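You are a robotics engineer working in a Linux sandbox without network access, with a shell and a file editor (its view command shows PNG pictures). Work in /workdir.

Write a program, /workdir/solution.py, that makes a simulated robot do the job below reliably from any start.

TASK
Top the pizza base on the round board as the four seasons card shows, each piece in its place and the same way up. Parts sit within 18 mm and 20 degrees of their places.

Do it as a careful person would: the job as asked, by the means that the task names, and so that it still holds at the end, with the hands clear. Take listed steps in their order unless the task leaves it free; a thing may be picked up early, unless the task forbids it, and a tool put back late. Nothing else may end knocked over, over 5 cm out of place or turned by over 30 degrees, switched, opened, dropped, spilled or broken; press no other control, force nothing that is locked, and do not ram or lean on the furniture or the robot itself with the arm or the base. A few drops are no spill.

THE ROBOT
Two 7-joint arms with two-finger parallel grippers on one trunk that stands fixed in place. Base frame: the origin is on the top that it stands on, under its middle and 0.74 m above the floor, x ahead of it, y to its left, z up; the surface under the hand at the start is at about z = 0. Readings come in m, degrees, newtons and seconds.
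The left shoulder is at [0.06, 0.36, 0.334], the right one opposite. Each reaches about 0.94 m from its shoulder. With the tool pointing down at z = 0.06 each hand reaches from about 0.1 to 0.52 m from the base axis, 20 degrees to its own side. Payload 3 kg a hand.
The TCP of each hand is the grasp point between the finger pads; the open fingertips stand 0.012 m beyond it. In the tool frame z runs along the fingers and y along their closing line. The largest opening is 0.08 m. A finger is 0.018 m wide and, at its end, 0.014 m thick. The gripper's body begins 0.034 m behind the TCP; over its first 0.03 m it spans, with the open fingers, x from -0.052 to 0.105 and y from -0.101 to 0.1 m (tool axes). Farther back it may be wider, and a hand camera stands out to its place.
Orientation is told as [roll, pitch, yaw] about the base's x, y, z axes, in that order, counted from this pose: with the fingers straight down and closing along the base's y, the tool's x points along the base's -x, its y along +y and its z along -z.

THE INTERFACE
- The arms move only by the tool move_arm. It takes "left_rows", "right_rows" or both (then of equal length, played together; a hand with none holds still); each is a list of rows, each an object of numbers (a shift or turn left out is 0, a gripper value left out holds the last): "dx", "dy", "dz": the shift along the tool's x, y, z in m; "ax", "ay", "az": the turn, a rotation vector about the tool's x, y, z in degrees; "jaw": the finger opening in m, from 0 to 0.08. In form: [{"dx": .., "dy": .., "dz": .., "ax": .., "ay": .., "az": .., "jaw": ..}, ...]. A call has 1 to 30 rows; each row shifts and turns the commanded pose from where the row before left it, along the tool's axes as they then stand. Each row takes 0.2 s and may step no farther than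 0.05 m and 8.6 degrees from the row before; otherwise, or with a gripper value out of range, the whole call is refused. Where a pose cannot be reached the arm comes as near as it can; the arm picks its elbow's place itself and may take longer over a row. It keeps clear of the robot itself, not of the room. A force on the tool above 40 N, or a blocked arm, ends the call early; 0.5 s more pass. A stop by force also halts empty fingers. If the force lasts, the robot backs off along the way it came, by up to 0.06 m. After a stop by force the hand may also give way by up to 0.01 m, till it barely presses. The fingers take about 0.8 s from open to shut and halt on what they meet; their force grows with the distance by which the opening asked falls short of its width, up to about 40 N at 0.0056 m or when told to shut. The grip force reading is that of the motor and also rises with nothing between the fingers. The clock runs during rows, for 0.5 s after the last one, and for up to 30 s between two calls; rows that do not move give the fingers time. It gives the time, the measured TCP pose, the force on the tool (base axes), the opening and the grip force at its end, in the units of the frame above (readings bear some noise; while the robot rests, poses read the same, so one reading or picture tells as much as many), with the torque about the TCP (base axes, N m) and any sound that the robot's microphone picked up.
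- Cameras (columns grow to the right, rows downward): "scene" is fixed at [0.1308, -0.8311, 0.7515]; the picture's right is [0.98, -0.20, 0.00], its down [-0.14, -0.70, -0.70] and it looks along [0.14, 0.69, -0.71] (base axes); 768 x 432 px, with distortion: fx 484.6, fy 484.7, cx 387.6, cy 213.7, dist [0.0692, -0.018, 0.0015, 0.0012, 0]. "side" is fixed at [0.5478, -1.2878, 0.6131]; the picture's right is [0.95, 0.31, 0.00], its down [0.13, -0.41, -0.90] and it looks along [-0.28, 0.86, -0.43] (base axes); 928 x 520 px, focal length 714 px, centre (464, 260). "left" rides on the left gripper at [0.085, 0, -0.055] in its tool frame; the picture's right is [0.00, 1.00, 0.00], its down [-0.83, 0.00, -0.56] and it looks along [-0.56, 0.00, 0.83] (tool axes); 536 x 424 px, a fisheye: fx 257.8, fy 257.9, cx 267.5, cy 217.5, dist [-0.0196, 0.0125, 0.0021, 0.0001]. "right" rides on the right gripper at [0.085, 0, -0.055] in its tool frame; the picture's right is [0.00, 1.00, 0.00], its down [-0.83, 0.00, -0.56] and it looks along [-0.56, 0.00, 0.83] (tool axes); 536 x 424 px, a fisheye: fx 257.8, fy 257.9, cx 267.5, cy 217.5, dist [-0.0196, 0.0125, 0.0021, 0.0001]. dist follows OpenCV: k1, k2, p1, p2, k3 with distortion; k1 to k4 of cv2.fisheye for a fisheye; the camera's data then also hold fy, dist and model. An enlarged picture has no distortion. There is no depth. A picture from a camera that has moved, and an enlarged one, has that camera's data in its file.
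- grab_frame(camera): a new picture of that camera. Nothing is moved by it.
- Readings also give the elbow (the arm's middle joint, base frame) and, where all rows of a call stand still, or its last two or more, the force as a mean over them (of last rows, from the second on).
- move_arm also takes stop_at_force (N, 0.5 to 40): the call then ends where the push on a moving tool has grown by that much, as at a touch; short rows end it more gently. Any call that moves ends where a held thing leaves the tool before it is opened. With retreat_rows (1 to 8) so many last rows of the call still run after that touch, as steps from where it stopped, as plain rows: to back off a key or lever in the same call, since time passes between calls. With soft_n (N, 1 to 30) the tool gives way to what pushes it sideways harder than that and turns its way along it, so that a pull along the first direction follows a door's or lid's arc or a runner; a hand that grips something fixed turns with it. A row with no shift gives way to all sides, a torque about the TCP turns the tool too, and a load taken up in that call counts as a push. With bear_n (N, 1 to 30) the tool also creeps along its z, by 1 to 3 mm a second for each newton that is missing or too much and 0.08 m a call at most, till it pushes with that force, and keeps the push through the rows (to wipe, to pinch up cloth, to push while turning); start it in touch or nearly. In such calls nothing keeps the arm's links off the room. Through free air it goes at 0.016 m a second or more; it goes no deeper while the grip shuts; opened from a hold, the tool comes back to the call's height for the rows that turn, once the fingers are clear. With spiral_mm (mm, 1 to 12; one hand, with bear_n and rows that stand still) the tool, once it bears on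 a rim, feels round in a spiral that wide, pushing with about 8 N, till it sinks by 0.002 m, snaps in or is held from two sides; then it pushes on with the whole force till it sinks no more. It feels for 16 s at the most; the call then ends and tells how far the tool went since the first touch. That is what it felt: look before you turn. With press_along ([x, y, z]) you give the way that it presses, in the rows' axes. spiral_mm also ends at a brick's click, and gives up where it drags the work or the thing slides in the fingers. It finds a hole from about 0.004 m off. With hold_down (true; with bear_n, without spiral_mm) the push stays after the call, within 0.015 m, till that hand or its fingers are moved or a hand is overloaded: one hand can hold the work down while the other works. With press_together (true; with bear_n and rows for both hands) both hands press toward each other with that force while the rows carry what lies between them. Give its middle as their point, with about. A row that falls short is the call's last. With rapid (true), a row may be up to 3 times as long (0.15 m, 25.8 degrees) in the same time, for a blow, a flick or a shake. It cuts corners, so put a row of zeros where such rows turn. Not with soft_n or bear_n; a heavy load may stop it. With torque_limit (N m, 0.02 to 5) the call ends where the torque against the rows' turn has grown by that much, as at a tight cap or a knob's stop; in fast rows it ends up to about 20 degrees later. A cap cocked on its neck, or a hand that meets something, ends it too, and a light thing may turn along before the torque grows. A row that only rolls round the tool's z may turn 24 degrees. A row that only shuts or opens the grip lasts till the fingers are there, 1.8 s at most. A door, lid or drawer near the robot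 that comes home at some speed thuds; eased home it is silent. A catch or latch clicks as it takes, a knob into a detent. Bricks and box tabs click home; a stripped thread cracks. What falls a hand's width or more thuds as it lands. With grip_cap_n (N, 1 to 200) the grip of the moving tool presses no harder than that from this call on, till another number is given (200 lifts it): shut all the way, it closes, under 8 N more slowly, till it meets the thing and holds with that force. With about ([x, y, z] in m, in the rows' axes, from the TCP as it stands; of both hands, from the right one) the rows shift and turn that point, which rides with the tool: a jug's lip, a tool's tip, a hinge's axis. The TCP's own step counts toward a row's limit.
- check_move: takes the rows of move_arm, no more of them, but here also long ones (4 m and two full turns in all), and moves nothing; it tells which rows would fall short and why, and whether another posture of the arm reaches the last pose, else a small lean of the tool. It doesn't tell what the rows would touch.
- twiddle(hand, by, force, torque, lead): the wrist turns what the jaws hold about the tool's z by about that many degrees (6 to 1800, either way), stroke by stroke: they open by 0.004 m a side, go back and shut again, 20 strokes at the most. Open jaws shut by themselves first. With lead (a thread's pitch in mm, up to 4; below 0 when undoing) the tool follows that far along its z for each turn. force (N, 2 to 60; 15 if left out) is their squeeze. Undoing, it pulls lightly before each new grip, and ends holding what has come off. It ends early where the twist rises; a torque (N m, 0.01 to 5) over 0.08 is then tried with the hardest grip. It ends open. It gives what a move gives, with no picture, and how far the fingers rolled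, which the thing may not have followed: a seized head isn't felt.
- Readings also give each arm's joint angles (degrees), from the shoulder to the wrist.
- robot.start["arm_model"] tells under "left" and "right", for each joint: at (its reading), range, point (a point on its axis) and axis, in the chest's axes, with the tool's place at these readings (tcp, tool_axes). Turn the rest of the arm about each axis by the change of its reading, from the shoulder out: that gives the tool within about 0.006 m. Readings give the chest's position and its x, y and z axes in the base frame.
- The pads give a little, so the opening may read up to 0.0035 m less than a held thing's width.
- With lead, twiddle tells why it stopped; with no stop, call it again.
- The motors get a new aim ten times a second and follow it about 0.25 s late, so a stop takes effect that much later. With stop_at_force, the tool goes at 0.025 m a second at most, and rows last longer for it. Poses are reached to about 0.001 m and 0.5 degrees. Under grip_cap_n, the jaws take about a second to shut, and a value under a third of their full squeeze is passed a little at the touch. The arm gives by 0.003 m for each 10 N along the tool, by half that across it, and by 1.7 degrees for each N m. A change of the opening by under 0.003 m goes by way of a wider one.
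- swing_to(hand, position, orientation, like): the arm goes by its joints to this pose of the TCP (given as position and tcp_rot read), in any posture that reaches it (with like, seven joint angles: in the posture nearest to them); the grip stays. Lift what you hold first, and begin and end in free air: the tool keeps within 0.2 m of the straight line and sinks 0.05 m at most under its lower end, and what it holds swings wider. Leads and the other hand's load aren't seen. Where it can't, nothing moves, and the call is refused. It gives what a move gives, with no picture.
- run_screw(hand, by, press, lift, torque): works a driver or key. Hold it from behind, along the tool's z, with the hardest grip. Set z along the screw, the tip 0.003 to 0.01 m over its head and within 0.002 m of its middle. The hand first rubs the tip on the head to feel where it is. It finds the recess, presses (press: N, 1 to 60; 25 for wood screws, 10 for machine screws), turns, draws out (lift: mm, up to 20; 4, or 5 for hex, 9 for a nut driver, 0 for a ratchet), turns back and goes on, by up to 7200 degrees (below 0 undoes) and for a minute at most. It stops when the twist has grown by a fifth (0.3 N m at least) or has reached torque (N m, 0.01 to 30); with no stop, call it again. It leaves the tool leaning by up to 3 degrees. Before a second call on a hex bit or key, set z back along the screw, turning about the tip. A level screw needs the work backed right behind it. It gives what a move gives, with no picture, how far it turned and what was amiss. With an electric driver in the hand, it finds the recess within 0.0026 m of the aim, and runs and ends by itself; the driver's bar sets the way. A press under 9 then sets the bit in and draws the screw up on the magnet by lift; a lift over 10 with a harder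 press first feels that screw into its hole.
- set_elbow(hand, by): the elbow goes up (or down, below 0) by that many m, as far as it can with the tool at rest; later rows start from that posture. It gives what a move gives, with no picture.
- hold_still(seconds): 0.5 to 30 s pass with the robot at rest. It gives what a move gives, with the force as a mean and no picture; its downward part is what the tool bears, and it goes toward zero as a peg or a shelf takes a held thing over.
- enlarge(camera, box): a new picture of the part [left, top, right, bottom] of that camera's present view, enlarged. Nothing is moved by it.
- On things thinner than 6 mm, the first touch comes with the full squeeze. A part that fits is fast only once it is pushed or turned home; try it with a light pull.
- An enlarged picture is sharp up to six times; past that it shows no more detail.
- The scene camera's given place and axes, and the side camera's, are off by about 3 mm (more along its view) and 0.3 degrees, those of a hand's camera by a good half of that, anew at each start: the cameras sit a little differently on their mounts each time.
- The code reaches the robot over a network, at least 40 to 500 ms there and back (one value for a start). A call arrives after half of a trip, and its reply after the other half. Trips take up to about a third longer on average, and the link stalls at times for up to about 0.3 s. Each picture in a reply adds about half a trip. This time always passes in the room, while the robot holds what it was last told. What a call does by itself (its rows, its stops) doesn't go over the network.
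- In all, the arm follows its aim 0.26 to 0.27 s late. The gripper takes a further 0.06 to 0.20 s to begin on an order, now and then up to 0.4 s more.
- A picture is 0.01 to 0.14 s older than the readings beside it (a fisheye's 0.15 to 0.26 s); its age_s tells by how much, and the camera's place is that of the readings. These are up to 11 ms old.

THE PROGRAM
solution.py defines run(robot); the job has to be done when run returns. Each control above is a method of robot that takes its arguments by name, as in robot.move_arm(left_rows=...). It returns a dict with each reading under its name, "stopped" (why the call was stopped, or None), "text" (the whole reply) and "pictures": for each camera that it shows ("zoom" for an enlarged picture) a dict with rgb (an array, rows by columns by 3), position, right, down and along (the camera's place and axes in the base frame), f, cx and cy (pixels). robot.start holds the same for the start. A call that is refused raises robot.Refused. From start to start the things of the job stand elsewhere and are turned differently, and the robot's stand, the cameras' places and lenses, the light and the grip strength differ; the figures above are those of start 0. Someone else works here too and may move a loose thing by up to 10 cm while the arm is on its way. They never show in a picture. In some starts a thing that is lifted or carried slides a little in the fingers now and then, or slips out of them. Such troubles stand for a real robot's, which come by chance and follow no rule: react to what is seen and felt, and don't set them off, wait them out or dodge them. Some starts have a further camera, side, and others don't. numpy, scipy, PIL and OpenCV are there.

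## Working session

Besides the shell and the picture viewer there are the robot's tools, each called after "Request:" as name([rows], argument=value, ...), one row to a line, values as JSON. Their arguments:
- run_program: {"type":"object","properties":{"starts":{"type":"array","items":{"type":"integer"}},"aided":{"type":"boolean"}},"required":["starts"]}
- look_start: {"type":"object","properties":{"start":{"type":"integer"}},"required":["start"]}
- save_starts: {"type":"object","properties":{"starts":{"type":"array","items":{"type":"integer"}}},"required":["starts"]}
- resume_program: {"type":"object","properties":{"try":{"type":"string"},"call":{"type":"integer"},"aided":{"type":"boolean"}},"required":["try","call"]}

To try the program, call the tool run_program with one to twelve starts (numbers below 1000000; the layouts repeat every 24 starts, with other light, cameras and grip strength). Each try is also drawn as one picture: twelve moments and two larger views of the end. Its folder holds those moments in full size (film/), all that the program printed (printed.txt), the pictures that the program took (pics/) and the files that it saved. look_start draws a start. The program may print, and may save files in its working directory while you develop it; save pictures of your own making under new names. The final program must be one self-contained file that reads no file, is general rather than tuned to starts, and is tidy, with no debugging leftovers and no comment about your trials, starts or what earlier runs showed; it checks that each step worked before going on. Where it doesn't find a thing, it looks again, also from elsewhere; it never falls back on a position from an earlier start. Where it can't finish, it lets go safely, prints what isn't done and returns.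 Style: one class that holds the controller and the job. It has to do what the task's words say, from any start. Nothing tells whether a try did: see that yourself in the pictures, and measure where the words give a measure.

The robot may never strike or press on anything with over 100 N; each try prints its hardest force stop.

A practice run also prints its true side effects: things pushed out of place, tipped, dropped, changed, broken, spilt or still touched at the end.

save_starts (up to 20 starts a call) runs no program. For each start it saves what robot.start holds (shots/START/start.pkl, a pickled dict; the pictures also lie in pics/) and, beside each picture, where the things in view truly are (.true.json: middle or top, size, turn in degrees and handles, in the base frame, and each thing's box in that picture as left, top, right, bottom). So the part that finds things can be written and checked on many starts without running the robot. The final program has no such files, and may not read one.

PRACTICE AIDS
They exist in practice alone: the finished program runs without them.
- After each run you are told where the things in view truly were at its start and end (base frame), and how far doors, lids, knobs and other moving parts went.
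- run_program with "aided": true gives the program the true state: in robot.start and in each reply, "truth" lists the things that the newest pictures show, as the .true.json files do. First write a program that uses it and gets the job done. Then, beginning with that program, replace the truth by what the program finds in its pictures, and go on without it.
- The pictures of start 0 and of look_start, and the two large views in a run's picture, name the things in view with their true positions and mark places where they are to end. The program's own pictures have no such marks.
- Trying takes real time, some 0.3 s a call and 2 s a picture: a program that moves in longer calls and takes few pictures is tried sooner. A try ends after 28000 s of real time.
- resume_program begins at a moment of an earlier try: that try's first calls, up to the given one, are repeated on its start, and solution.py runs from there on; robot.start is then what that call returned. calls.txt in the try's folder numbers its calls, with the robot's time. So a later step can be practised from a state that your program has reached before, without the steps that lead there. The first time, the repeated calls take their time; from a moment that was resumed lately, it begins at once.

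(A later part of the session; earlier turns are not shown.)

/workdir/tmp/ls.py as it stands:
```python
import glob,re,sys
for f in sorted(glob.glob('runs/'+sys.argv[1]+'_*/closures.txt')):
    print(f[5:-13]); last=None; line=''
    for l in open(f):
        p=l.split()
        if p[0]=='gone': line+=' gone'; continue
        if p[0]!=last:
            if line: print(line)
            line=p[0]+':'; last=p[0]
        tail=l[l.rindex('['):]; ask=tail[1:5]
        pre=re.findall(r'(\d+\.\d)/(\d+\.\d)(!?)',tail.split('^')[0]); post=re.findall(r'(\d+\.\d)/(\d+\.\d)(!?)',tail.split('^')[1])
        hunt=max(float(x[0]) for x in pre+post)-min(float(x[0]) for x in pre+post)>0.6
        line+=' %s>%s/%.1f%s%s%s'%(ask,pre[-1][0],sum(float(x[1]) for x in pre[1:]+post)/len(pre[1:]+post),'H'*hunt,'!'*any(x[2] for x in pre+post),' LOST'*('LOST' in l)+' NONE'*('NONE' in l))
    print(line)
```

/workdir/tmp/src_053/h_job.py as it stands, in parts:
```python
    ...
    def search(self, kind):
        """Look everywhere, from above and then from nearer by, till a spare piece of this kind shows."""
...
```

Request:
run_program(starts=[300,301,303,305,308,310,311,219], aided=true)

```text
start 300: the program ran to its end; ended at 741 s after 558 calls; force stops 0; side effects: none; picture: runs/062_start300/film.png
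truly, at the start (base frame, m): mozzarella slice middle [0.249, -0.457, 0.015], turned -89.0 degrees; sausage slice middle [0.315, -0.456, 0.014], turned -52.0 degrees; sausage slice middle [0.381, -0.455, 0.014], turned -15.0 degrees; sausage slice middle [0.447, -0.453, 0.014], turned 22.0 degrees; mozzarella slice middle [0.226, 0.095, 0.015], turned -32.0 degrees; black olive middle [0.292, 0.093, 0.017], turned 5.0 degrees; black olive middle [0.358, 0.091, 0.017], turned 42.0 degrees; black olive middle [0.424, 0.088, 0.017], turned 79.0 degrees; mozzarella slice middle [0.221, 0.031, 0.015], turned 28.0 degrees; mushroom cap middle [0.287, 0.029, 0.016], turned 65.0 degrees; mushroom cap middle [0.353, 0.027, 0.016], turned 102.0 degrees; mushroom cap middle [0.419, 0.025, 0.016], turned 139.0 degrees; mozzarella slice middle [0.25, -0.393, 0.015], turned 91.0 degrees; tomato half middle [0.316, -0.392, 0.016], turned 128.0 degrees; tomato half middle [0.382, -0.391, 0.016], turned 165.0 degrees; tomato half middle [0.448, -0.389, 0.016], turned -158.0 degrees
truly, at the end (base frame, m): mozzarella slice middle [0.247, -0.456, 0.015], turned -92.0 degrees; sausage slice middle [0.315, -0.456, 0.014], turned -52.0 degrees; sausage slice middle [0.381, -0.455, 0.014], turned -15.0 degrees; sausage slice middle [0.447, -0.453, 0.014], turned 22.0 degrees; mozzarella slice middle [0.227, 0.096, 0.015], turned -27.0 degrees; black olive middle [0.292, 0.093, 0.017], turned 5.0 degrees; black olive middle [0.358, 0.091, 0.017], turned 42.0 degrees; black olive middle [0.424, 0.088, 0.017], turned 79.0 degrees; mozzarella slice middle [0.219, 0.031, 0.015], turned 32.0 degrees; mushroom cap middle [0.287, 0.029, 0.016], turned 65.0 degrees; mushroom cap middle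 [0.353, 0.027, 0.016], turned 102.0 degrees; mushroom cap middle [0.419, 0.025, 0.016], turned 139.0 degrees; mozzarella slice middle [0.249, -0.392, 0.015], turned 94.0 degrees; tomato half middle [0.316, -0.392, 0.016], turned 128.0 degrees; tomato half middle [0.382, -0.391, 0.016], turned 165.0 degrees; tomato half middle [0.448, -0.389, 0.016], turned -158.0 degrees
0 M0.45 left [226.  96.] n 7 slips 0 lowest [34.9 35.3 35.7]
1 M0.45 left [220.  31.] n 7 slips 0 lowest [34.4 34.5 34.8]
2 M0.45 right [ 249. -392.] n 7 slips 0 lowest [35.  35.  35.4]
3 M0.45 right [ 249. -457.] n 7 slips 0 lowest [34.6 34.9 35.2]

start 301: the program ran to its end; ended at 575 s after 502 calls; force stops 0; side effects: none; picture: runs/062_start301/film.png
truly, at the start (base frame, m): mozzarella slice middle [0.268, -0.465, 0.015], turned -89.0 degrees; sausage slice middle [0.334, -0.464, 0.014], turned -52.0 degrees; sausage slice middle [0.4, -0.463, 0.014], turned -15.0 degrees; sausage slice middle [0.466, -0.463, 0.014], turned 22.0 degrees; mozzarella slice middle [0.279, 0.104, 0.015], turned -29.0 degrees; black olive middle [0.345, 0.105, 0.017], turned 8.0 degrees; black olive middle [0.411, 0.107, 0.017], turned 45.0 degrees; black olive middle [0.477, 0.109, 0.017], turned 82.0 degrees; mozzarella slice middle [0.278, 0.04, 0.015], turned 31.0 degrees; mushroom cap middle [0.344, 0.041, 0.016], turned 68.0 degrees; mushroom cap middle [0.41, 0.043, 0.016], turned 105.0 degrees; mushroom cap middle [0.476, 0.045, 0.016], turned 142.0 degrees; mozzarella slice middle [0.27, -0.401, 0.015], turned 91.0 degrees; tomato half middle [0.336, -0.4, 0.016], turned 128.0 degrees; tomato half middle [0.402, -0.399, 0.016], turned 165.0 degrees; tomato half middle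 [0.468, -0.399, 0.016], turned -158.0 degrees
truly, at the end (base frame, m): mozzarella slice middle [0.331, -0.466, 0.027], turned -89.0 degrees; sausage slice middle [0.334, -0.464, 0.014], turned -52.0 degrees; sausage slice middle [0.4, -0.463, 0.014], turned -15.0 degrees; sausage slice middle [0.466, -0.463, 0.014], turned 22.0 degrees; mozzarella slice middle [0.28, 0.103, 0.015], turned -35.0 degrees; black olive middle [0.345, 0.105, 0.017], turned 8.0 degrees; black olive middle [0.411, 0.107, 0.017], turned 45.0 degrees; black olive middle [0.477, 0.109, 0.017], turned 82.0 degrees; mozzarella slice middle [0.271, 0.039, 0.015], turned 36.0 degrees; mushroom cap middle [0.344, 0.041, 0.016], turned 68.0 degrees; mushroom cap middle [0.41, 0.043, 0.016], turned 105.0 degrees; mushroom cap middle [0.476, 0.045, 0.016], turned 142.0 degrees; mozzarella slice middle [0.276, -0.402, 0.015], turned 100.0 degrees; tomato half middle [0.336, -0.4, 0.016], turned 128.0 degrees; tomato half middle [0.402, -0.399, 0.016], turned 165.0 degrees; tomato half middle [0.468, -0.399, 0.016], turned -158.0 degrees
0 M0.45 left [279. 104.] n 5 slips 0 lowest [34.7 34.8 35.3]
1 M0.45 left [275.  40.] n 7 slips 0 lowest [34.3 34.5 35.2]
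2 M0.45 right [ 275. -401.] n 5 slips 0 lowest [34.6 34.7 35. ]
3 M0.45 right [ 268. -465.] n 3 slips 0 lowest [35.9 36.  36.1]

start 303: the program ran to its end; ended at 646 s after 513 calls; force stops 0; side effects: none; picture: runs/062_start303/film.png
truly, at the start (base frame, m): mozzarella slice middle [0.243, -0.457, 0.015], turned -97.0 degrees; sausage slice middle [0.309, -0.465, 0.014], turned -60.0 degrees; sausage slice middle [0.374, -0.472, 0.014], turned -23.0 degrees; sausage slice middle [0.44, -0.48, 0.014], turned 14.0 degrees; mozzarella slice middle [0.26, 0.104, 0.015], turned -31.0 degrees; black olive middle [0.326, 0.102, 0.017], turned 6.0 degrees; black olive middle [0.392, 0.101, 0.017], turned 43.0 degrees; black olive middle [0.458, 0.099, 0.017], turned 80.0 degrees; mozzarella slice middle [0.256, 0.04, 0.015], turned 29.0 degrees; mushroom cap middle [0.322, 0.038, 0.016], turned 66.0 degrees; mushroom cap middle [0.388, 0.037, 0.016], turned 103.0 degrees; mushroom cap middle [0.454, 0.035, 0.016], turned 140.0 degrees; mozzarella slice middle [0.254, -0.394, 0.015], turned 83.0 degrees; tomato half middle [0.319, -0.402, 0.016], turned 120.0 degrees; tomato half middle [0.385, -0.409, 0.016], turned 157.0 degrees; tomato half middle [0.45, -0.417, 0.016], turned -166.0 degrees
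truly, at the end (base frame, m): mozzarella slice middle [0.24, -0.455, 0.015], turned -99.0 degrees; sausage slice middle [0.309, -0.465, 0.014], turned -60.0 degrees; sausage slice middle [0.374, -0.472, 0.014], turned -23.0 degrees; sausage slice middle [0.44, -0.48, 0.014], turned 14.0 degrees; mozzarella slice middle [0.26, 0.105, 0.015], turned -35.0 degrees; black olive middle [0.326, 0.102, 0.017], turned 6.0 degrees; black olive middle [0.392, 0.101, 0.017], turned 43.0 degrees; black olive middle [0.458, 0.099, 0.017], turned 80.0 degrees; mozzarella slice middle [0.257, 0.042, 0.015], turned 33.0 degrees; mushroom cap middle [0.322, 0.038, 0.016], turned 66.0 degrees; mushroom cap middle [0.388, 0.037, 0.016], turned 103.0 degrees; mushroom cap middle [0.454, 0.035, 0.016], turned 140.0 degrees; mozzarella slice middle [0.255, -0.396, 0.015], turned 81.0 degrees; tomato half middle [0.319, -0.402, 0.016], turned 120.0 degrees; tomato half middle [0.385, -0.409, 0.016], turned 157.0 degrees; tomato half middle [0.45, -0.417, 0.016], turned -166.0 degrees
0 M0.45 left [260. 104.] n 7 slips 0 lowest [34.9 35.2 35.3]
1 M0.45 left [258.  42.] n 7 slips 0 lowest [34.8 35.4 35.8]
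2 M0.45 right [ 255. -395.] n 7 slips 0 lowest [35.1 35.6 35.6]
3 M0.45 right [ 239. -456.] n 4 slips 0 lowest [34.4 34.5 35. ]

start 305: the program ran to its end; ended at 832 s after 566 calls; force stops 0; side effects: none; picture: runs/062_start305/film.png
truly, at the start (base frame, m): mozzarella slice middle [0.242, -0.465, 0.015], turned -88.0 degrees; sausage slice middle [0.308, -0.463, 0.014], turned -51.0 degrees; sausage slice middle [0.374, -0.461, 0.014], turned -14.0 degrees; sausage slice middle [0.44, -0.459, 0.014], turned 23.0 degrees; mozzarella slice middle [0.19, 0.116, 0.015], turned -33.0 degrees; black olive middle [0.256, 0.112, 0.017], turned 4.0 degrees; black olive middle [0.322, 0.109, 0.017], turned 41.0 degrees; black olive middle [0.388, 0.105, 0.017], turned 78.0 degrees; mozzarella slice middle [0.183, 0.052, 0.015], turned 27.0 degrees; mushroom cap middle [0.249, 0.049, 0.016], turned 64.0 degrees; mushroom cap middle [0.315, 0.045, 0.016], turned 101.0 degrees; mushroom cap middle [0.381, 0.041, 0.016], turned 138.0 degrees; mozzarella slice middle [0.243, -0.401, 0.015], turned 92.0 degrees; tomato half middle [0.309, -0.399, 0.016], turned 129.0 degrees; tomato half middle [0.375, -0.397, 0.016], turned 166.0 degrees; tomato half middle [0.441, -0.395, 0.016], turned -157.0 degrees
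truly, at the end (base frame, m): mozzarella slice middle [0.241, -0.465, 0.015], turned -88.0 degrees; sausage slice middle [0.308, -0.463, 0.014], turned -51.0 degrees; sausage slice middle [0.374, -0.461, 0.014], turned -14.0 degrees; sausage slice middle [0.44, -0.459, 0.014], turned 23.0 degrees; mozzarella slice middle [0.193, 0.114, 0.015], turned -32.0 degrees; black olive middle [0.256, 0.112, 0.017], turned 4.0 degrees; black olive middle [0.322, 0.109, 0.017], turned 41.0 degrees; black olive middle [0.388, 0.105, 0.017], turned 78.0 degrees; mozzarella slice middle [0.186, 0.052, 0.015], turned 26.0 degrees; mushroom cap middle [0.249, 0.049, 0.016], turned 64.0 degrees; mushroom cap middle [0.315, 0.045, 0.016], turned 101.0 degrees; mushroom cap middle [0.381, 0.041, 0.016], turned 138.0 degrees; mozzarella slice middle [0.243, -0.4, 0.015], turned 96.0 degrees; tomato half middle [0.309, -0.399, 0.016], turned 129.0 degrees; tomato half middle [0.375, -0.397, 0.016], turned 166.0 degrees; tomato half middle [0.441, -0.395, 0.016], turned -157.0 degrees
0 M0.45 left [191. 115.] n 7 slips 0 lowest [35.1 35.1 35.3]
1 M0.45 left [184.  52.] n 7 slips 0 lowest [34.1 34.6 34.7]
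2 M0.45 right [ 242. -400.] n 7 slips 0 lowest [34.4 34.5 34.6]
3 M0.45 right [ 241. -464.] n 7 slips 0 lowest [35.7 35.8 35.9]

start 308: the program ran to its end; ended at 620 s after 483 calls; force stops 0; side effects: none; picture: runs/062_start308/film.png
truly, at the start (base frame, m): mozzarella slice middle [0.247, -0.476, 0.015], turned -86.0 degrees; sausage slice middle [0.313, -0.471, 0.014], turned -49.0 degrees; sausage slice middle [0.379, -0.467, 0.014], turned -12.0 degrees; sausage slice middle [0.445, -0.463, 0.014], turned 25.0 degrees; mozzarella slice middle [0.235, 0.09, 0.015], turned -29.0 degrees; black olive middle [0.301, 0.092, 0.017], turned 8.0 degrees; black olive middle [0.367, 0.093, 0.017], turned 45.0 degrees; black olive middle [0.433, 0.094, 0.017], turned 82.0 degrees; mozzarella slice middle [0.233, 0.026, 0.015], turned 31.0 degrees; mushroom cap middle [0.299, 0.028, 0.016], turned 68.0 degrees; mushroom cap middle [0.365, 0.029, 0.016], turned 105.0 degrees; mushroom cap middle [0.431, 0.03, 0.016], turned 142.0 degrees; mozzarella slice middle [0.246, -0.412, 0.015], turned 94.0 degrees; tomato half middle [0.312, -0.407, 0.016], turned 131.0 degrees; tomato half middle [0.377, -0.403, 0.016], turned 168.0 degrees; tomato half middle [0.443, -0.399, 0.016], turned -155.0 degrees
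truly, at the end (base frame, m): mozzarella slice middle [0.246, -0.475, 0.015], turned -80.0 degrees; sausage slice middle [0.313, -0.471, 0.014], turned -49.0 degrees; sausage slice middle [0.379, -0.467, 0.014], turned -12.0 degrees; sausage slice middle [0.444, -0.463, 0.014], turned 25.0 degrees; mozzarella slice middle [0.24, 0.091, 0.015], turned -30.0 degrees; black olive middle [0.301, 0.092, 0.017], turned 8.0 degrees; black olive middle [0.367, 0.093, 0.017], turned 45.0 degrees; black olive middle [0.433, 0.094, 0.017], turned 82.0 degrees; mozzarella slice middle [0.268, 0.018, 0.015], turned 46.0 degrees; mushroom cap middle [0.302, 0.03, 0.016], turned 75.0 degrees; mushroom cap middle [0.365, 0.029, 0.016], turned 105.0 degrees; mushroom cap middle [0.431, 0.03, 0.016], turned 142.0 degrees; mozzarella slice middle [0.247, -0.41, 0.015], turned 95.0 degrees; tomato half middle [0.312, -0.407, 0.016], turned 131.0 degrees; tomato half middle [0.377, -0.403, 0.016], turned 168.0 degrees; tomato half middle [0.443, -0.399, 0.016], turned -155.0 degrees
0 M0.45 left [238.  91.] n 7 slips 0 lowest [35.4 35.4 35.5]
1 M0.45 left [235.  26.] n 5 slips 1 lowest [35.  35.6 35.8]
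2 M0.45 right [ 248. -412.] n 7 slips 0 lowest [34.9 35.2 35.3]
3 M0.45 right [ 242. -476.] n 7 slips 0 lowest [34.5 35.  35.4]

start 310: the program ran to its end; ended at 753 s after 575 calls; force stops 0; side effects: none; picture: runs/062_start310/film.png
truly, at the start (base frame, m): mozzarella slice middle [0.263, -0.473, 0.015], turned -85.0 degrees; sausage slice middle [0.328, -0.468, 0.014], turned -48.0 degrees; sausage slice middle [0.394, -0.463, 0.014], turned -11.0 degrees; sausage slice middle [0.46, -0.457, 0.014], turned 26.0 degrees; mozzarella slice middle [0.261, 0.116, 0.015], turned -32.0 degrees; black olive middle [0.327, 0.114, 0.017], turned 5.0 degrees; black olive middle [0.393, 0.111, 0.017], turned 42.0 degrees; black olive middle [0.459, 0.109, 0.017], turned 79.0 degrees; mozzarella slice middle [0.256, 0.052, 0.015], turned 28.0 degrees; mushroom cap middle [0.321, 0.05, 0.016], turned 65.0 degrees; mushroom cap middle [0.387, 0.048, 0.016], turned 102.0 degrees; mushroom cap middle [0.453, 0.045, 0.016], turned 139.0 degrees; mozzarella slice middle [0.26, -0.409, 0.015], turned 95.0 degrees; tomato half middle [0.326, -0.404, 0.016], turned 132.0 degrees; tomato half middle [0.392, -0.398, 0.016], turned 169.0 degrees; tomato half middle [0.458, -0.393, 0.016], turned -154.0 degrees
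truly, at the end (base frame, m): mozzarella slice middle [0.257, -0.473, 0.015], turned -73.0 degrees; sausage slice middle [0.328, -0.468, 0.014], turned -48.0 degrees; sausage slice middle [0.394, -0.463, 0.014], turned -11.0 degrees; sausage slice middle [0.46, -0.457, 0.014], turned 26.0 degrees; mozzarella slice middle [0.259, 0.118, 0.015], turned -35.0 degrees; black olive middle [0.327, 0.114, 0.017], turned 5.0 degrees; black olive middle [0.393, 0.111, 0.017], turned 42.0 degrees; black olive middle [0.459, 0.109, 0.017], turned 79.0 degrees; mozzarella slice middle [0.257, 0.053, 0.015], turned 31.0 degrees; mushroom cap middle [0.321, 0.05, 0.016], turned 65.0 degrees; mushroom cap middle [0.359, 0.059, 0.016], turned 102.0 degrees; mushroom cap middle [0.453, 0.045, 0.016], turned 139.0 degrees; mozzarella slice middle [0.261, -0.409, 0.015], turned 98.0 degrees; tomato half middle [0.326, -0.404, 0.016], turned 132.0 degrees; tomato half middle [0.392, -0.398, 0.016], turned 169.0 degrees; tomato half middle [0.458, -0.393, 0.016], turned -154.0 degrees
0 M0.45 left [260. 117.] n 7 slips 0 lowest [34.4 34.4 34.7]
1 M0.45 left [257.  52.] n 7 slips 0 lowest [34.5 35.  35.3]
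2 M0.45 right [ 261. -409.] n 7 slips 0 lowest [35.4 35.7 35.8]
3 M0.45 right [ 258. -473.] n 5 slips 2 lowest [34.4 34.5 34.5]

start 311: the program ran to its end; ended at 562 s after 442 calls; force stops 0; side effects: none; picture: runs/062_start311/film.png
truly, at the start (base frame, m): mozzarella slice middle [0.262, -0.47, 0.015], turned -87.0 degrees; sausage slice middle [0.328, -0.467, 0.014], turned -50.0 degrees; sausage slice middle [0.394, -0.463, 0.014], turned -13.0 degrees; sausage slice middle [0.46, -0.46, 0.014], turned 24.0 degrees; mozzarella slice middle [0.192, 0.087, 0.015], turned -24.0 degrees; black olive middle [0.258, 0.094, 0.017], turned 13.0 degrees; black olive middle [0.324, 0.101, 0.017], turned 50.0 degrees; black olive middle [0.389, 0.107, 0.017], turned 87.0 degrees; mozzarella slice middle [0.196, 0.023, 0.015], turned 36.0 degrees; mushroom cap middle [0.262, 0.03, 0.016], turned 73.0 degrees; mushroom cap middle [0.327, 0.037, 0.016], turned 110.0 degrees; mushroom cap middle [0.393, 0.043, 0.016], turned 147.0 degrees; mozzarella slice middle [0.262, -0.406, 0.015], turned 93.0 degrees; tomato half middle [0.328, -0.403, 0.016], turned 130.0 degrees; tomato half middle [0.393, -0.399, 0.016], turned 167.0 degrees; tomato half middle [0.459, -0.396, 0.016], turned -156.0 degrees
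truly, at the end (base frame, m): mozzarella slice middle [0.258, -0.47, 0.015], turned -86.0 degrees; sausage slice middle [0.328, -0.467, 0.014], turned -50.0 degrees; sausage slice middle [0.394, -0.463, 0.014], turned -13.0 degrees; sausage slice middle [0.46, -0.46, 0.014], turned 24.0 degrees; mozzarella slice middle [0.194, 0.084, 0.015], turned -20.0 degrees; black olive middle [0.258, 0.094, 0.017], turned 13.0 degrees; black olive middle [0.324, 0.101, 0.017], turned 50.0 degrees; black olive middle [0.389, 0.107, 0.017], turned 87.0 degrees; mozzarella slice middle [0.195, 0.023, 0.015], turned 40.0 degrees; mushroom cap middle [0.262, 0.03, 0.016], turned 73.0 degrees; mushroom cap middle [0.327, 0.037, 0.016], turned 110.0 degrees; mushroom cap middle [0.393, 0.043, 0.016], turned 147.0 degrees; mozzarella slice middle [0.265, -0.406, 0.015], turned 94.0 degrees; tomato half middle [0.328, -0.403, 0.016], turned 130.0 degrees; tomato half middle [0.393, -0.399, 0.016], turned 167.0 degrees; tomato half middle [0.459, -0.396, 0.016], turned -156.0 degrees
0 M0.45 left [191.  86.] n 7 slips 0 lowest [34.4 34.9 35.7]
1 M0.45 left [196.  24.] n 4 slips 0 lowest [34.8 35.5 36. ]
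2 M0.45 right [ 263. -405.] n 7 slips 0 lowest [35.5 35.6 35.7]
3 M0.45 right [ 257. -470.] n 7 slips 0 lowest [35.4 35.5 35.7]

start 219: the program ran to its end; ended at 582 s after 523 calls; force stops 0; side effects: none; picture: runs/062_start219/film.png
truly, at the start (base frame, m): mozzarella slice middle [0.24, -0.484, 0.015], turned -82.0 degrees; sausage slice middle [0.306, -0.475, 0.014], turned -45.0 degrees; sausage slice middle [0.371, -0.466, 0.014], turned -8.0 degrees; sausage slice middle [0.437, -0.457, 0.014], turned 29.0 degrees; mozzarella slice middle [0.277, 0.115, 0.015], turned -35.0 degrees; black olive middle [0.343, 0.109, 0.017], turned 2.0 degrees; black olive middle [0.409, 0.104, 0.017], turned 39.0 degrees; black olive middle [0.474, 0.098, 0.017], turned 76.0 degrees; mozzarella slice middle [0.269, 0.052, 0.015], turned 25.0 degrees; mushroom cap middle [0.334, 0.046, 0.016], turned 62.0 degrees; mushroom cap middle [0.4, 0.04, 0.016], turned 99.0 degrees; mushroom cap middle [0.466, 0.035, 0.016], turned 136.0 degrees; mozzarella slice middle [0.235, -0.42, 0.015], turned 98.0 degrees; tomato half middle [0.3, -0.411, 0.016], turned 135.0 degrees; tomato half middle [0.365, -0.402, 0.016], turned 172.0 degrees; tomato half middle [0.431, -0.393, 0.016], turned -151.0 degrees
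truly, at the end (base frame, m): mozzarella slice middle [0.245, -0.484, 0.015], turned -78.0 degrees; sausage slice middle [0.306, -0.475, 0.014], turned -45.0 degrees; sausage slice middle [0.371, -0.466, 0.014], turned -8.0 degrees; sausage slice middle [0.437, -0.457, 0.014], turned 29.0 degrees; mozzarella slice middle [0.28, 0.115, 0.015], turned -36.0 degrees; black olive middle [0.343, 0.11, 0.017], turned 2.0 degrees; black olive middle [0.409, 0.104, 0.017], turned 39.0 degrees; black olive middle [0.474, 0.098, 0.017], turned 76.0 degrees; mozzarella slice middle [0.266, 0.051, 0.015], turned 28.0 degrees; mushroom cap middle [0.334, 0.046, 0.016], turned 62.0 degrees; mushroom cap middle [0.4, 0.04, 0.016], turned 99.0 degrees; mushroom cap middle [0.466, 0.035, 0.016], turned 136.0 degrees; mozzarella slice middle [0.237, -0.422, 0.015], turned 92.0 degrees; tomato half middle [0.3, -0.411, 0.016], turned 135.0 degrees; tomato half middle [0.365, -0.402, 0.016], turned 172.0 degrees; tomato half middle [0.431, -0.393, 0.016], turned -151.0 degrees
0 M0.45 left [278. 115.] n 7 slips 0 lowest [35.2 35.4 35.6]
1 M0.45 left [267.  51.] n 7 slips 0 lowest [34.3 34.4 34.8]
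2 M0.45 right [ 239. -422.] n 7 slips 0 lowest [34.5 35.  35. ]
3 M0.45 right [ 242. -484.] n 7 slips 0 lowest [35.4 35.5 35.5]
```

```bash
cd /workdir && python3 tmp/ls.py 062
```

```text
062_start219
0: 35.8>36.6/0.5 35.2>35.2/0.6 35.8>35.4/0.9 35.8>35.6/0.6 35.8>35.7/0.6 35.8>35.8/0.5 35.8>36.1/0.5
1: 35.8>36.1/0.6H 35.8>35.7/0.8H 35.8>35.8/0.5! 35.8>36.0/0.8 34.6>34.3/0.8! 34.6>34.4/0.4 34.6>34.8/0.4
2: 35.2>35.0/0.8! 35.2>35.1/0.8! 35.8>35.9/0.5H 35.2>35.0/0.6 35.8>36.3/0.6 35.2>35.3/0.5 34.6>34.5/0.5
3: 35.8>35.5/0.9! 35.8>35.8/0.8 35.8>35.9/0.7 35.8>35.7/0.6 35.2>35.4/0.8! 35.8>35.5/1.0! 35.8>35.8/0.5!
062_start300
0: 35.8>35.7/0.9 35.8>35.7/0.9H! 35.8>35.8/0.7! 35.8>36.4/0.5H 35.8>36.2/0.5 35.2>34.9/0.7 35.2>35.3/0.4
1: 35.2>35.2/1.1! 34.6>34.5/0.8! 35.2>35.2/0.5H 35.2>34.8/0.7 34.6>34.4/0.9! 35.8>35.6/0.4 34.6>35.1/0.5H
2: 35.8>35.7/0.8H 35.8>36.1/0.7 35.8>35.7/0.5H! 35.2>35.0/0.8! 35.2>35.4/0.5 35.8>35.4/0.7 35.2>35.0/0.8
3: 35.2>35.2/1.0! 35.8>35.8/0.6 35.2>35.6/0.6! 35.8>35.3/0.6 35.8>35.6/0.5H 35.2>34.9/0.4 34.6>34.6/0.5!
062_start301
0: 35.2>35.3/0.9! 35.8>35.8/0.4H 35.8>35.8/0.7 35.2>34.7/0.6 34.6>34.8/0.4H 34.6>35.0/0.1H NONE
1: 35.2>35.2/0.9! 35.8>36.1/0.7H 35.8>36.0/0.6 35.8>36.1/0.6 35.8>36.1/0.4 34.6>34.6/0.6 34.6>34.3/0.9
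2: 35.8>35.9/0.8H! 34.6>35.2/0.3H 34.6>34.6/0.2 34.6>34.7/0.3 34.6>35.0/0.3 34.6>34.5/0.1H NONE
3: 35.8>36.0/0.9H! 35.8>35.9/1.0 35.8>39.0/1.2H 34.6>35.1/0.1H NONE
062_start303
0: 35.2>35.4/0.8! 35.2>35.2/0.6! 35.2>34.9/0.5 35.2>35.3/0.8! 35.8>35.5/0.7! 35.2>35.4/0.9 35.2>35.8/0.5
1: 35.8>35.8/0.6 35.8>35.9/0.7! 35.8>35.9/0.5 35.8>36.0/0.7H! 35.8>35.9/0.6 35.8>35.4/0.6H 34.6>34.8/0.3
2: 35.8>35.8/1.0H 35.8>35.6/0.7! 35.8>35.9/0.9! 35.8>35.6/2.8H! 35.8>35.8/0.6 35.8>35.9/0.6 34.6>35.1/0.5
3: 35.8>35.2/1.1H 34.6>34.4/0.3 35.2>35.0/0.5 34.6>34.5/0.7 34.6>34.6/0.1H NONE
062_start305
0: 35.2>35.1/0.6 35.2>35.5/0.9 35.8>35.5/1.5 35.2>35.1/0.6 35.8>36.1/0.5 35.2>35.3/1.1 35.8>35.7/1.5
1: 35.8>35.9/0.9! 35.2>34.7/0.5 35.2>34.9/0.6 34.6>34.1/0.8! 35.2>35.3/0.6 34.6>34.6/0.3! 35.8>35.9/0.7
2: 35.2>35.3/0.5H 34.6>34.6/0.6 35.8>35.3/0.7 34.6>34.4/0.8 34.6>34.5/0.6 35.8>35.4/0.4 34.6>34.9/1.3
3: 35.8>35.9/0.7H 35.8>36.0/0.8H 35.8>35.7/1.0 35.8>35.9/0.9! 35.8>36.0/1.1 35.8>35.8/0.8H! 35.8>36.0/0.8
062_start308
0: 35.8>36.1/0.6H 35.8>35.5/0.8 35.8>35.7/0.8! 35.8>36.2/0.7 35.2>35.4/0.5 35.2>35.5/0.5H 35.8>35.4/0.4
1: 35.8>35.6/0.4 35.8>35.8/0.4 35.8>35.8/0.6 35.2>35.0/0.7! 35.8>36.0/0.6H 35.8>36.1/0.4 LOST gone
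2: 35.2>35.3/0.5! 35.8>35.4/0.7! 35.8>36.0/0.7! 35.8>35.6/0.6 35.2>34.9/0.8! 35.2>35.3/0.7! 35.2>35.2/0.8!
3: 35.8>35.4/0.7! 35.8>35.6/0.6 35.8>35.7/0.6 35.2>35.0/0.7! 35.8>36.3/0.4 35.8>36.1/0.4 34.6>34.5/0.7!
062_start310
0: 35.2>35.2/0.7! 34.6>34.4/0.8H 34.6>34.7/0.9 35.2>34.9/0.6 35.2>34.8/0.5 35.2>35.3/0.5 34.6>34.4/0.6
1: 35.8>35.6/0.7! 35.2>35.3/0.9! 35.8>35.3/0.7 35.8>35.8/0.5 35.2>35.5/0.4 35.2>35.0/0.7H 34.6>34.5/0.7!
2: 35.8>35.8/0.9H! 35.8>35.4/0.9H! 35.8>35.9/0.7 35.8>36.3/0.6 35.8>35.7/0.7 35.8>35.8/0.6 35.8>35.9/0.5H
3: 35.8>35.6/0.7H 35.8>36.4/0.7H 35.8>36.1/0.4H LOST 35.8>36.3/0.5 LOST 34.6>34.5/0.6! 34.6>34.5/0.5! 34.6>34.4/0.6
062_start311
0: 35.8>35.8/0.6 35.8>35.7/0.4 35.8>36.0/0.5 35.2>34.9/0.7 35.8>36.1/0.6 34.6>34.4/0.4 35.8>35.5/0.9
1: 35.8>36.0/0.7 35.8>36.0/0.5 35.2>34.8/0.7 35.2>35.5/0.5 34.6>34.4/0.1H NONE
2: 35.8>35.5/0.8H 35.8>35.7/0.8! 35.8>35.8/0.9H! 35.8>35.8/1.0H! 35.8>35.6/1.3 35.8>35.8/0.8! 35.8>35.8/1.1
3: 35.8>35.8/0.9 35.8>35.7/0.9H! 35.8>35.8/1.0H 35.8>35.4/0.9H! 35.8>35.8/0.9 35.8>36.1/0.7! 35.8>35.5/0.8H!
```

```bash
cd /workdir && python3 - <<'EOF'
import glob,re,collections
C=collections.Counter()
for f in sorted(glob.glob('runs/062_*/closures.txt')):
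    for l in open(f):
        if '[' not in l: continue
        segs=l.split('^')[0].split('[')[1:]
        for k,seg in enumerate(segs):
            g=[float(x[0]) for x in re.findall(r'(\d+\.\d)/(\d+\.\d)(!?)',seg)]
            last=max([i for i in range(1,len(g)) if abs(g[i]-g[i-1])>0.25],default=0)
            C[last]+=1
            quiet=[i for i in range(2,len(g)) if abs(g[i]-g[i-1])>0.25 and abs(g[i-1]-g[i-2])<=0.15]
            if last>=4 or quiet: print(f[9:-13],seg[:95])
        tail=l[l.rindex('['):]
        pre=re.findall(r'(\d+\.\d)/',tail.split('^')[0]); post=re.findall(r'(\d+\.\d)/',tail.split('^')[1])
        if 'NONE' not in l and ('LOST' in l or max(abs(float(p)-float(pre[-1])) for p in post)>0.25): print('   >>',f[9:-13],tail.strip()[:150])
print(sorted(C.items()))
EOF
```

```text
start219 35.8] (5.6) 36.1/0.1 36.1/0.4 36.1/0.9 36.3/0.5 36.3/0.4 36.6/1.0 
   >> start219 [35.8] (5.6) 36.1/0.1 36.1/0.4 36.1/0.9 36.3/0.5 36.3/0.4 36.6/1.0 ^36.1/0.3 36.1/0.0 z33 t0 d145
start300 35.8] (2.1) 30.0/11.3 36.0/0.6 36.0/0.5 36.0/0.6 36.0/0.4 36.4/0.5 
   >> start300 [35.8] (2.1) 30.0/11.3 36.0/0.6 36.0/0.5 36.0/0.6 36.0/0.4 36.4/0.5 ^36.1/0.4 36.1/0.2 z35 t0 d171
start300 35.8] (1.9) 38.2/0.1 38.2/0.1 35.6/0.2 35.6/0.6 35.6/0.8 35.6/0.4 
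start301 34.6] (1.1) 34.7/0.7 34.7/1.1 34.4/0.3 34.4/1.0 34.7/1.3 34.3/0.3 
start301 35.8] (1.0) 33.8/2.0 33.8/1.6 34.2/2.0 34.2/2.1 34.2/1.8 39.0/0.9 
   >> start301 [35.8] (1.0) 33.8/2.0 33.8/1.6 34.2/2.0 34.2/2.1 34.2/1.8 39.0/0.9 ^36.1/0.1 36.1/0.1 z27 t0 d91
   >> start305 [35.2] (1.5) 35.3/1.2 35.3/1.1 35.3/1.6 35.3/1.4 35.3/0.8 35.3/1.2 ^35.3/0.8 35.6/0.9 z32 t0 d0
start305 35.8] (1.4) 34.5/1.9 34.5/1.0 36.0/0.9 35.9/0.4 35.9/0.7 35.9/0.4 
   >> start308 [35.8] (5.8) 36.1/0.3 36.1/0.8 36.1/0.3 36.1/0.5 36.1/0.4 36.1/0.7 ^36.0/0.1 36.0/0.0 z15 t0 d46 LOST
   >> start310 [35.8] (1.4) 31.8/13.5 36.1/0.7 36.1/0.8 36.1/0.6 36.1/0.5 36.1/0.1 ^36.1/0.2 35.8/0.0 z15 t0 d105 LOST
   >> start310 [35.8] (5.8) 36.3/0.7 36.3/0.7 36.3/0.6 36.3/0.4 36.3/0.7 36.3/0.7 ^36.1/0.1 36.1/0.1 z15 t0 d105 LOST
start311 35.8] (1.2) 35.6/0.4 35.9/1.0 35.5/1.2 35.8/0.8 35.5/0.7 35.5/0.3 
   >> start311 [35.8] (1.2) 35.6/0.4 35.9/1.0 35.5/1.2 35.8/0.8 35.5/0.7 35.5/0.3 ^35.7/1.2 35.8/1.2 z33 t0 d0
start311 35.8] (1.4) 34.3/1.0! 34.2/2.0 38.6/0.1 35.2/0.9 35.4/1.0 35.4/1.0 
[(0, 255), (1, 68), (2, 13), (3, 4), (4, 1), (5, 4)]
```

```bash
cd /workdir && python3 - <<'EOF'
import glob,re,collections,numpy as np
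for kind in ('sausage','olive','mushroom','tomato'):
    first=[];lows=[];n=collections.Counter()
    for f in sorted(glob.glob('runs/0[345]*/log.txt')):
        L=open(f).read().split('\n')
        for i,l in enumerate(L):
            if 'PLAN '+kind in l:
                cl=[];after=[]
                for m in L[i+1:i+45]:
                    if 'let_go' in m or 'PLAN' in m or 'RECOVER' in m or 'turn_over' in m: break
                    g=re.search(r'gap=(\S+) g=(\S+)',m)
                    if not g: continue
                    v=(float(g[1])*1000,float(g[2]))
                    if 'move<shut' in m:
                        if 'cap' in m: cl.append(v)
                    elif cl: after.append(v)
                if cl: n[len(cl)]+=1; first.append(cl[-1])
                held=[a for a in after if a[1]>1.0]
                if held: lows.append(min(held))
    A=np.array(first); B=np.array(lows)
    print(kind,dict(n),'gap',np.percentile(A[:,0],[0,1,10,50,90,100]).round(1),'F',np.percentile(A[:,1],[0,1,10,50,90,100]).round(1))
    print('    carried gap',np.percentile(B[:,0],[0,1,10,50,90,100]).round(1),'F',np.percentile(B[:,1],[0,1,10,50,90,100]).round(1))
EOF
cat src/g_plan.py; cat tmp/dev_truth.py
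```

```text
sausage {1: 223, 2: 4} gap [26.7 27.2 28.  28.6 29.2 35.4] F [ 1.6  1.7  2.3  3.5  5.1 14.6]
    carried gap [ 0.   0.  27.4 28.6 29.2 35. ] F [ 1.2  1.5  2.2  3.5  5.2 33.3]
olive {1: 240} gap [ 0.   0.1 17.3 17.9 24.4 24.9] F [ 0.1  1.6  4.8  6.5  8.9 15.3]
    carried gap [ 0.   0.  17.1 17.9 24.4 24.8] F [ 3.9  4.   4.9  6.4  9.1 31.2]
mushroom {1: 230, 2: 4} gap [14.2 18.4 29.3 30.4 31.  31.5] F [ 3.7  4.1  4.8  6.3  8.5 13.7]
    carried gap [ 0.   0.  28.8 30.3 31.  31.5] F [ 1.4  3.4  4.8  6.4  8.7 33.6]
tomato {1: 263, 2: 1} gap [ 0.  10.1 25.7 28.6 29.1 33.2] F [ 2.8  3.9  4.8  6.2  8.6 32. ]
    carried gap [ 0.   0.  26.7 28.6 29.  30.3] F [ 3.   3.4  4.6  6.1  8.6 31.6]
    # ------------------------------------------------------------------ planning a grip

    def on_hand(self, pose, points):
        """Points given as ahead, left and up from the TCP, in the base frame."""
        return pose[:3] + points * (-1, 1, -1) @ self.tool_axes(*pose[3:]).T

    def body_room(self, pose):
        """How far the gripper's body stays from the card's plane and the robot's uprights."""
        body = self.on_hand(pose, self.BODY)
        room = (np.linalg.norm(body[:, None, :2] - self.UPRIGHTS[:, :2], axis=-1) - self.UPRIGHTS[:, 2]).min()
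        return min(room, ((body - self.card.point) @ self.card.normal).min()) if self.card else room

    def relief(self, points):
        """The height of the table, the trays, the board or the bare pizza under these points."""
        ground = np.zeros(points.shape[:-1])
        for tray in self.trays.values():
            ground[(np.abs((points - tray.xy) @ self.turn(tray.angle)) < self.TRAY_HALF_SIZE).all(-1)] = self.TRAY_Z
        local = (points - self.pizza.xy) @ self.turn(self.pizza.angle)
        radius = np.linalg.norm(local, axis=-1)
        height = np.where(np.abs(local).min(-1) < self.STRIP_HALF_WIDTH, self.STRIP_Z, self.SAUCE_Z)
        height = np.maximum(height, np.minimum(self.SAUCE_Z + 1.1 * (radius - self.RIM_FOOT), self.RIM_Z))
        return np.select([radius < self.RIM_RADIUS, radius < self.BOARD_RADIUS], [height, self.BOARD_Z], ground)

    def floor_under(self, xy):
        """The height on which most of a piece at this spot rests."""
        return float(np.median(self.relief(xy + self.grid((-0.008, 0.009), (-0.008, 0.009), 0.008))))

    def distance_to(self, piece, points):
        """How far these points lie outside a piece's outline."""
        shape = self.KINDS[piece.kind]
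        local = np.abs((points - piece.xy) @ self.turn(piece.angle))
        local[..., 0] = np.maximum(local[..., 0] - (shape.long - shape.short), 0)
        return np.linalg.norm(local, axis=-1) - shape.short

    def grip_pose(self, xy, tips_z, yaw, lean):
        """The pose that has the fingertips' lowest edge at a height, with the pads round a spot."""
        sine, cosine = np.sin(np.radians(lean)), np.cos(np.radians(lean))
        half = self.FINGER_WIDTH / 2
        ahead = self.TIP * sine - 0.7 * half * min(2 * sine, 1)
        return np.array([*(xy + self.turn(yaw) @ (ahead, 0)), tips_z + self.TIP * cosine + half * sine, yaw, lean])

    def finger_prints(self, pose, width, opening, margin=0.0):
        """Points of the fingertips' undersides as they open from a width."""
        ahead = np.linspace(-1, 1, 5) * self.FINGER_WIDTH / 2
        side = np.linspace(width / 2, opening / 2 + self.FINGER_THICKNESS + margin, 6)
        points = np.stack(np.meshgrid(ahead, np.r_[side, -side], -self.TIP), -1).reshape(-1, 3)
        prints = self.on_hand(pose, points)
        prints[:, :2] += np.sign(points[:, :1]) * margin * self.turn(pose[3])[:, 0]
        return prints

    def rate_grip(self, hand, xy, floor, yaw, lean, width, opening, others):
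        """The cost of having the fingers round a spot in this way, and how high above the floor
        the fingertips have to stay there."""
        pose = self.grip_pose(xy, floor, yaw, lean)
        away = abs(yaw - self.bearing(hand, xy))
        stretch = self.stretch(hand, np.r_[pose[:2], self.CARRY_Z, yaw, lean])
        if away > 105 or not self.FOLDED - 0.035 < stretch < self.STRETCHED or (room := self.body_room(pose)) < 0.004:
            return np.inf, 0.0
        prints = [self.finger_prints(pose, width, opening, margin) for margin in (0.0, 0.0015, 0.003)]
        rises = [max((self.relief(p[:, :2]) - p[:, 2]).max(), 0) for p in prints]
        free = min((self.distance_to(other, prints[0][:, :2]).min() for other in others), default=1.0)
        # Other people's things stand beyond the trays.
        spread = np.abs(self.on_hand(pose, self.BODY)[:, 1] - self.pizza.xy[1]).max()
        repeats = sum(grip.hand == hand and abs(grip.yaw - yaw) < 25 and np.linalg.norm(grip.xy - xy) < 0.012
                      for grip in self.grips)
        # A tightly folded arm has no room for a wrist that is turned far aside.
        cramp = max(self.FOLDED + 0.04 * min(away / 80, 1) ** 2 - stretch, 0)
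        cost = (max(0.005 - free, 0) * 700 + max(-free, 0) * 3000 + np.mean(rises) * 400
                + max(0.025 - room, 0) * 200 + max(spread - 0.40, 0) * 60 + cramp * 100
                + (max(away - 70, 0) / 30) ** 2 + abs(yaw) / 150 + 1.5 * repeats)
        return cost, rises[1]

    def plan_transfer(self, hand, piece, goal, goal_angle):
        """Choose the hand's lean, its yaw for taking and for laying a piece, and the grip's height."""
        shape = self.KINDS[piece.kind]
        goal_floor, highest_hold = self.floor_under(goal), 0.55 * shape.height

        def best(xy, floor, yaws, lean, width, slacks, most_rise=np.inf):
            near = [other for other in self.pieces
                    if other is not piece and np.linalg.norm([*(other.xy - xy), other.floor - floor]) < 0.075]
            options = []
            for slack, extra in slacks:
                for yaw in yaws:
                    cost, rise = self.rate_grip(hand, xy, floor, yaw, lean, width, width + slack, near)
                    options.append((cost + extra + max(rise - most_rise, 0) * 8000, rise, yaw, width + slack))
            return min(options)

        if shape.long == shape.short:
            every = np.arange(-180, 180, 4.0)
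            grips = [(0.0, 2 * shape.short, every, every)]
        else:
            # Taken askew, a long piece swings round between the pads till it lies along them.
            halves = np.array([-360, -180, 0, 180])
            grips = [(penalty, 2 * radius, piece.angle + across + askew + halves, goal_angle + across + halves)
                     for penalty, radius, across, askew in ((0, shape.short, 0, 0), (2, shape.long, 90, 0),
                                                            (5, shape.short, 0, 35), (5, shape.short, 0, -35))]
        plan = Record(cost=np.inf, hand=hand)
        for lean in range(0, 40, 6):
            for penalty, width, take_yaws, lay_yaws in grips:
                penalty += lean / 12 + (lean / 30) ** 4
                if penalty >= plan.cost:
                    continue
                take_cost, take_rise, take_yaw, opening = best(
                    piece.xy, piece.floor, take_yaws, lean, width, [(0.014, 0), (0.007, 2)], highest_hold)
                if take_cost >= plan.cost:
                    continue
                lay_cost, lay_rise, lay_yaw, _ = best(goal, goal_floor, lay_yaws, lean, width, [(0.004, 0)])
                cost = penalty + take_cost + lay_cost
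                if cost < plan.cost:
                    hold = max(take_rise + 0.0005, min(lay_rise + 0.0005, shape.hold - lean * 0.0001))
                    hold = np.clip(hold, 0.002, highest_hold)
                    plan = Record(cost=cost, hand=hand, piece=piece, lean=lean, width=width, opening=opening,
                                  hold=hold, origin=piece.xy, take_yaw=take_yaw, take_z=piece.floor + hold,
                                  lay_yaw=lay_yaw, lay_z=goal_floor + max(hold, lay_rise) + 0.0005)
        return plan



class Dev(PizzaTopper):
    """Development only: saves every picture; with truth at hand it can stand in for the detector."""
    n = 0
    USE_TRUTH = False
    def snap(self, hand):
        p = super().snap(hand)
        p['truth'] = self.robot.last.get('truth'); p['gap'] = self.gap(hand)
        p['pizza'] = self.pizza and (self.pizza.xy, self.pizza.angle)
        p['card'] = self.card and (self.card.point, self.card.normal)
        p['trays'] = {h: (t.xy, t.angle) for h, t in self.trays.items()}
        p['dough'] = dict(self.dough); p['by'] = sys._getframe(1).f_code.co_name
        self.n += 1
        pickle.dump(p, open('p%03d.pkl' % self.n, 'wb'))
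        self.robot.f.write('   picture %d\n' % self.n)
        return p
    def spot_pieces(self, picture):
        if not self.USE_TRUTH:
            out = super().spot_pieces(picture)
        else:
            T = picture['truth']; T = T['things'] if isinstance(T, dict) else T
            out = []
            for t in T:
                kind = [k for k in self.KINDS if k in t['name']][0]
                xy = np.array(t['centre'][:2])
                if t['foot_top_z'][0] > 0.04: continue
                out.append(Record(kind=kind, xy=xy, floor=self.floor_under(xy), angle=self.wrap(t['yaw']), missed=0, tries=0, perch=0.0, slope=np.zeros(2),
                                  flipped=float(t['tilt'] > 90 and kind in ('tomato', 'mushroom'))))
        self.robot.f.write('   sees ' + ' '.join('%s%s(%.0f,%.0f%s)' % (p.kind[:4], '!' * (p.flipped > .4), *p.xy * 1000, ',%.0f' % p.angle if p.kind == 'olive' else '') for p in out) + '\n')
        return out
    def take(self, plan):
        self.robot.f.write('   PLAN %s %s %s ' % (plan.piece.kind, plan.hand, plan.origin.round(3)) + ' '.join('%s %.3g' % (k, getattr(plan, k)) for k in ('cost', 'lean', 'hold', 'take_yaw', 'lay_yaw', 'lay_z')) + '\n')
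        super().take(plan)
    def rows(self, hand, poses, step, turn_step):
        out = super().rows(hand, poses, step, turn_step); self._end = out[1][-1]; return out
    def move(self, hand, poses, **kw):
        ok = super().move(hand, poses, **kw)
        pos, axes = self.measured_pose(hand)
        self.robot.f.write('   RESID %s %s ok=%d rest=%d d=%s r=%s\n' % (hand, sys._getframe(1).f_code.co_name, ok, kw.get('rest', 0), ((pos - self._end[0]) * 1000).round(1).tolist(), Rotation.from_matrix(axes @ self._end[1].T).as_rotvec(degrees=True).round(1).tolist()))
        return ok
    def measure_perch(self, piece):
        super().measure_perch(piece)
        T = self.robot.last.get('truth') or []; T = T['things'] if isinstance(T, dict) else T
        t = min((t for t in T if piece.kind in t['name']), key=lambda t: np.linalg.norm(t['centre'][:2] - piece.xy), default=None)
        self.robot.f.write('   PERCH %s xy %s perch %.4f floor %.4f true %s\n' % (piece.kind, piece.xy.round(3), piece.perch, self.floor_under(piece.xy), t and (t['centre'], round(t['centre'][2] - t['size'][2] / 2, 4), t['tilt'])))
    def skim(self):
        self.robot.f.write('   RECOVER skim\n'); super().skim()
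    def recover(self):
        self.robot.f.write('   RECOVER %s\n' % (sys.exc_info()[1],))
        super().recover()

def run(robot):
    Dev(Logged(robot)).run()
```

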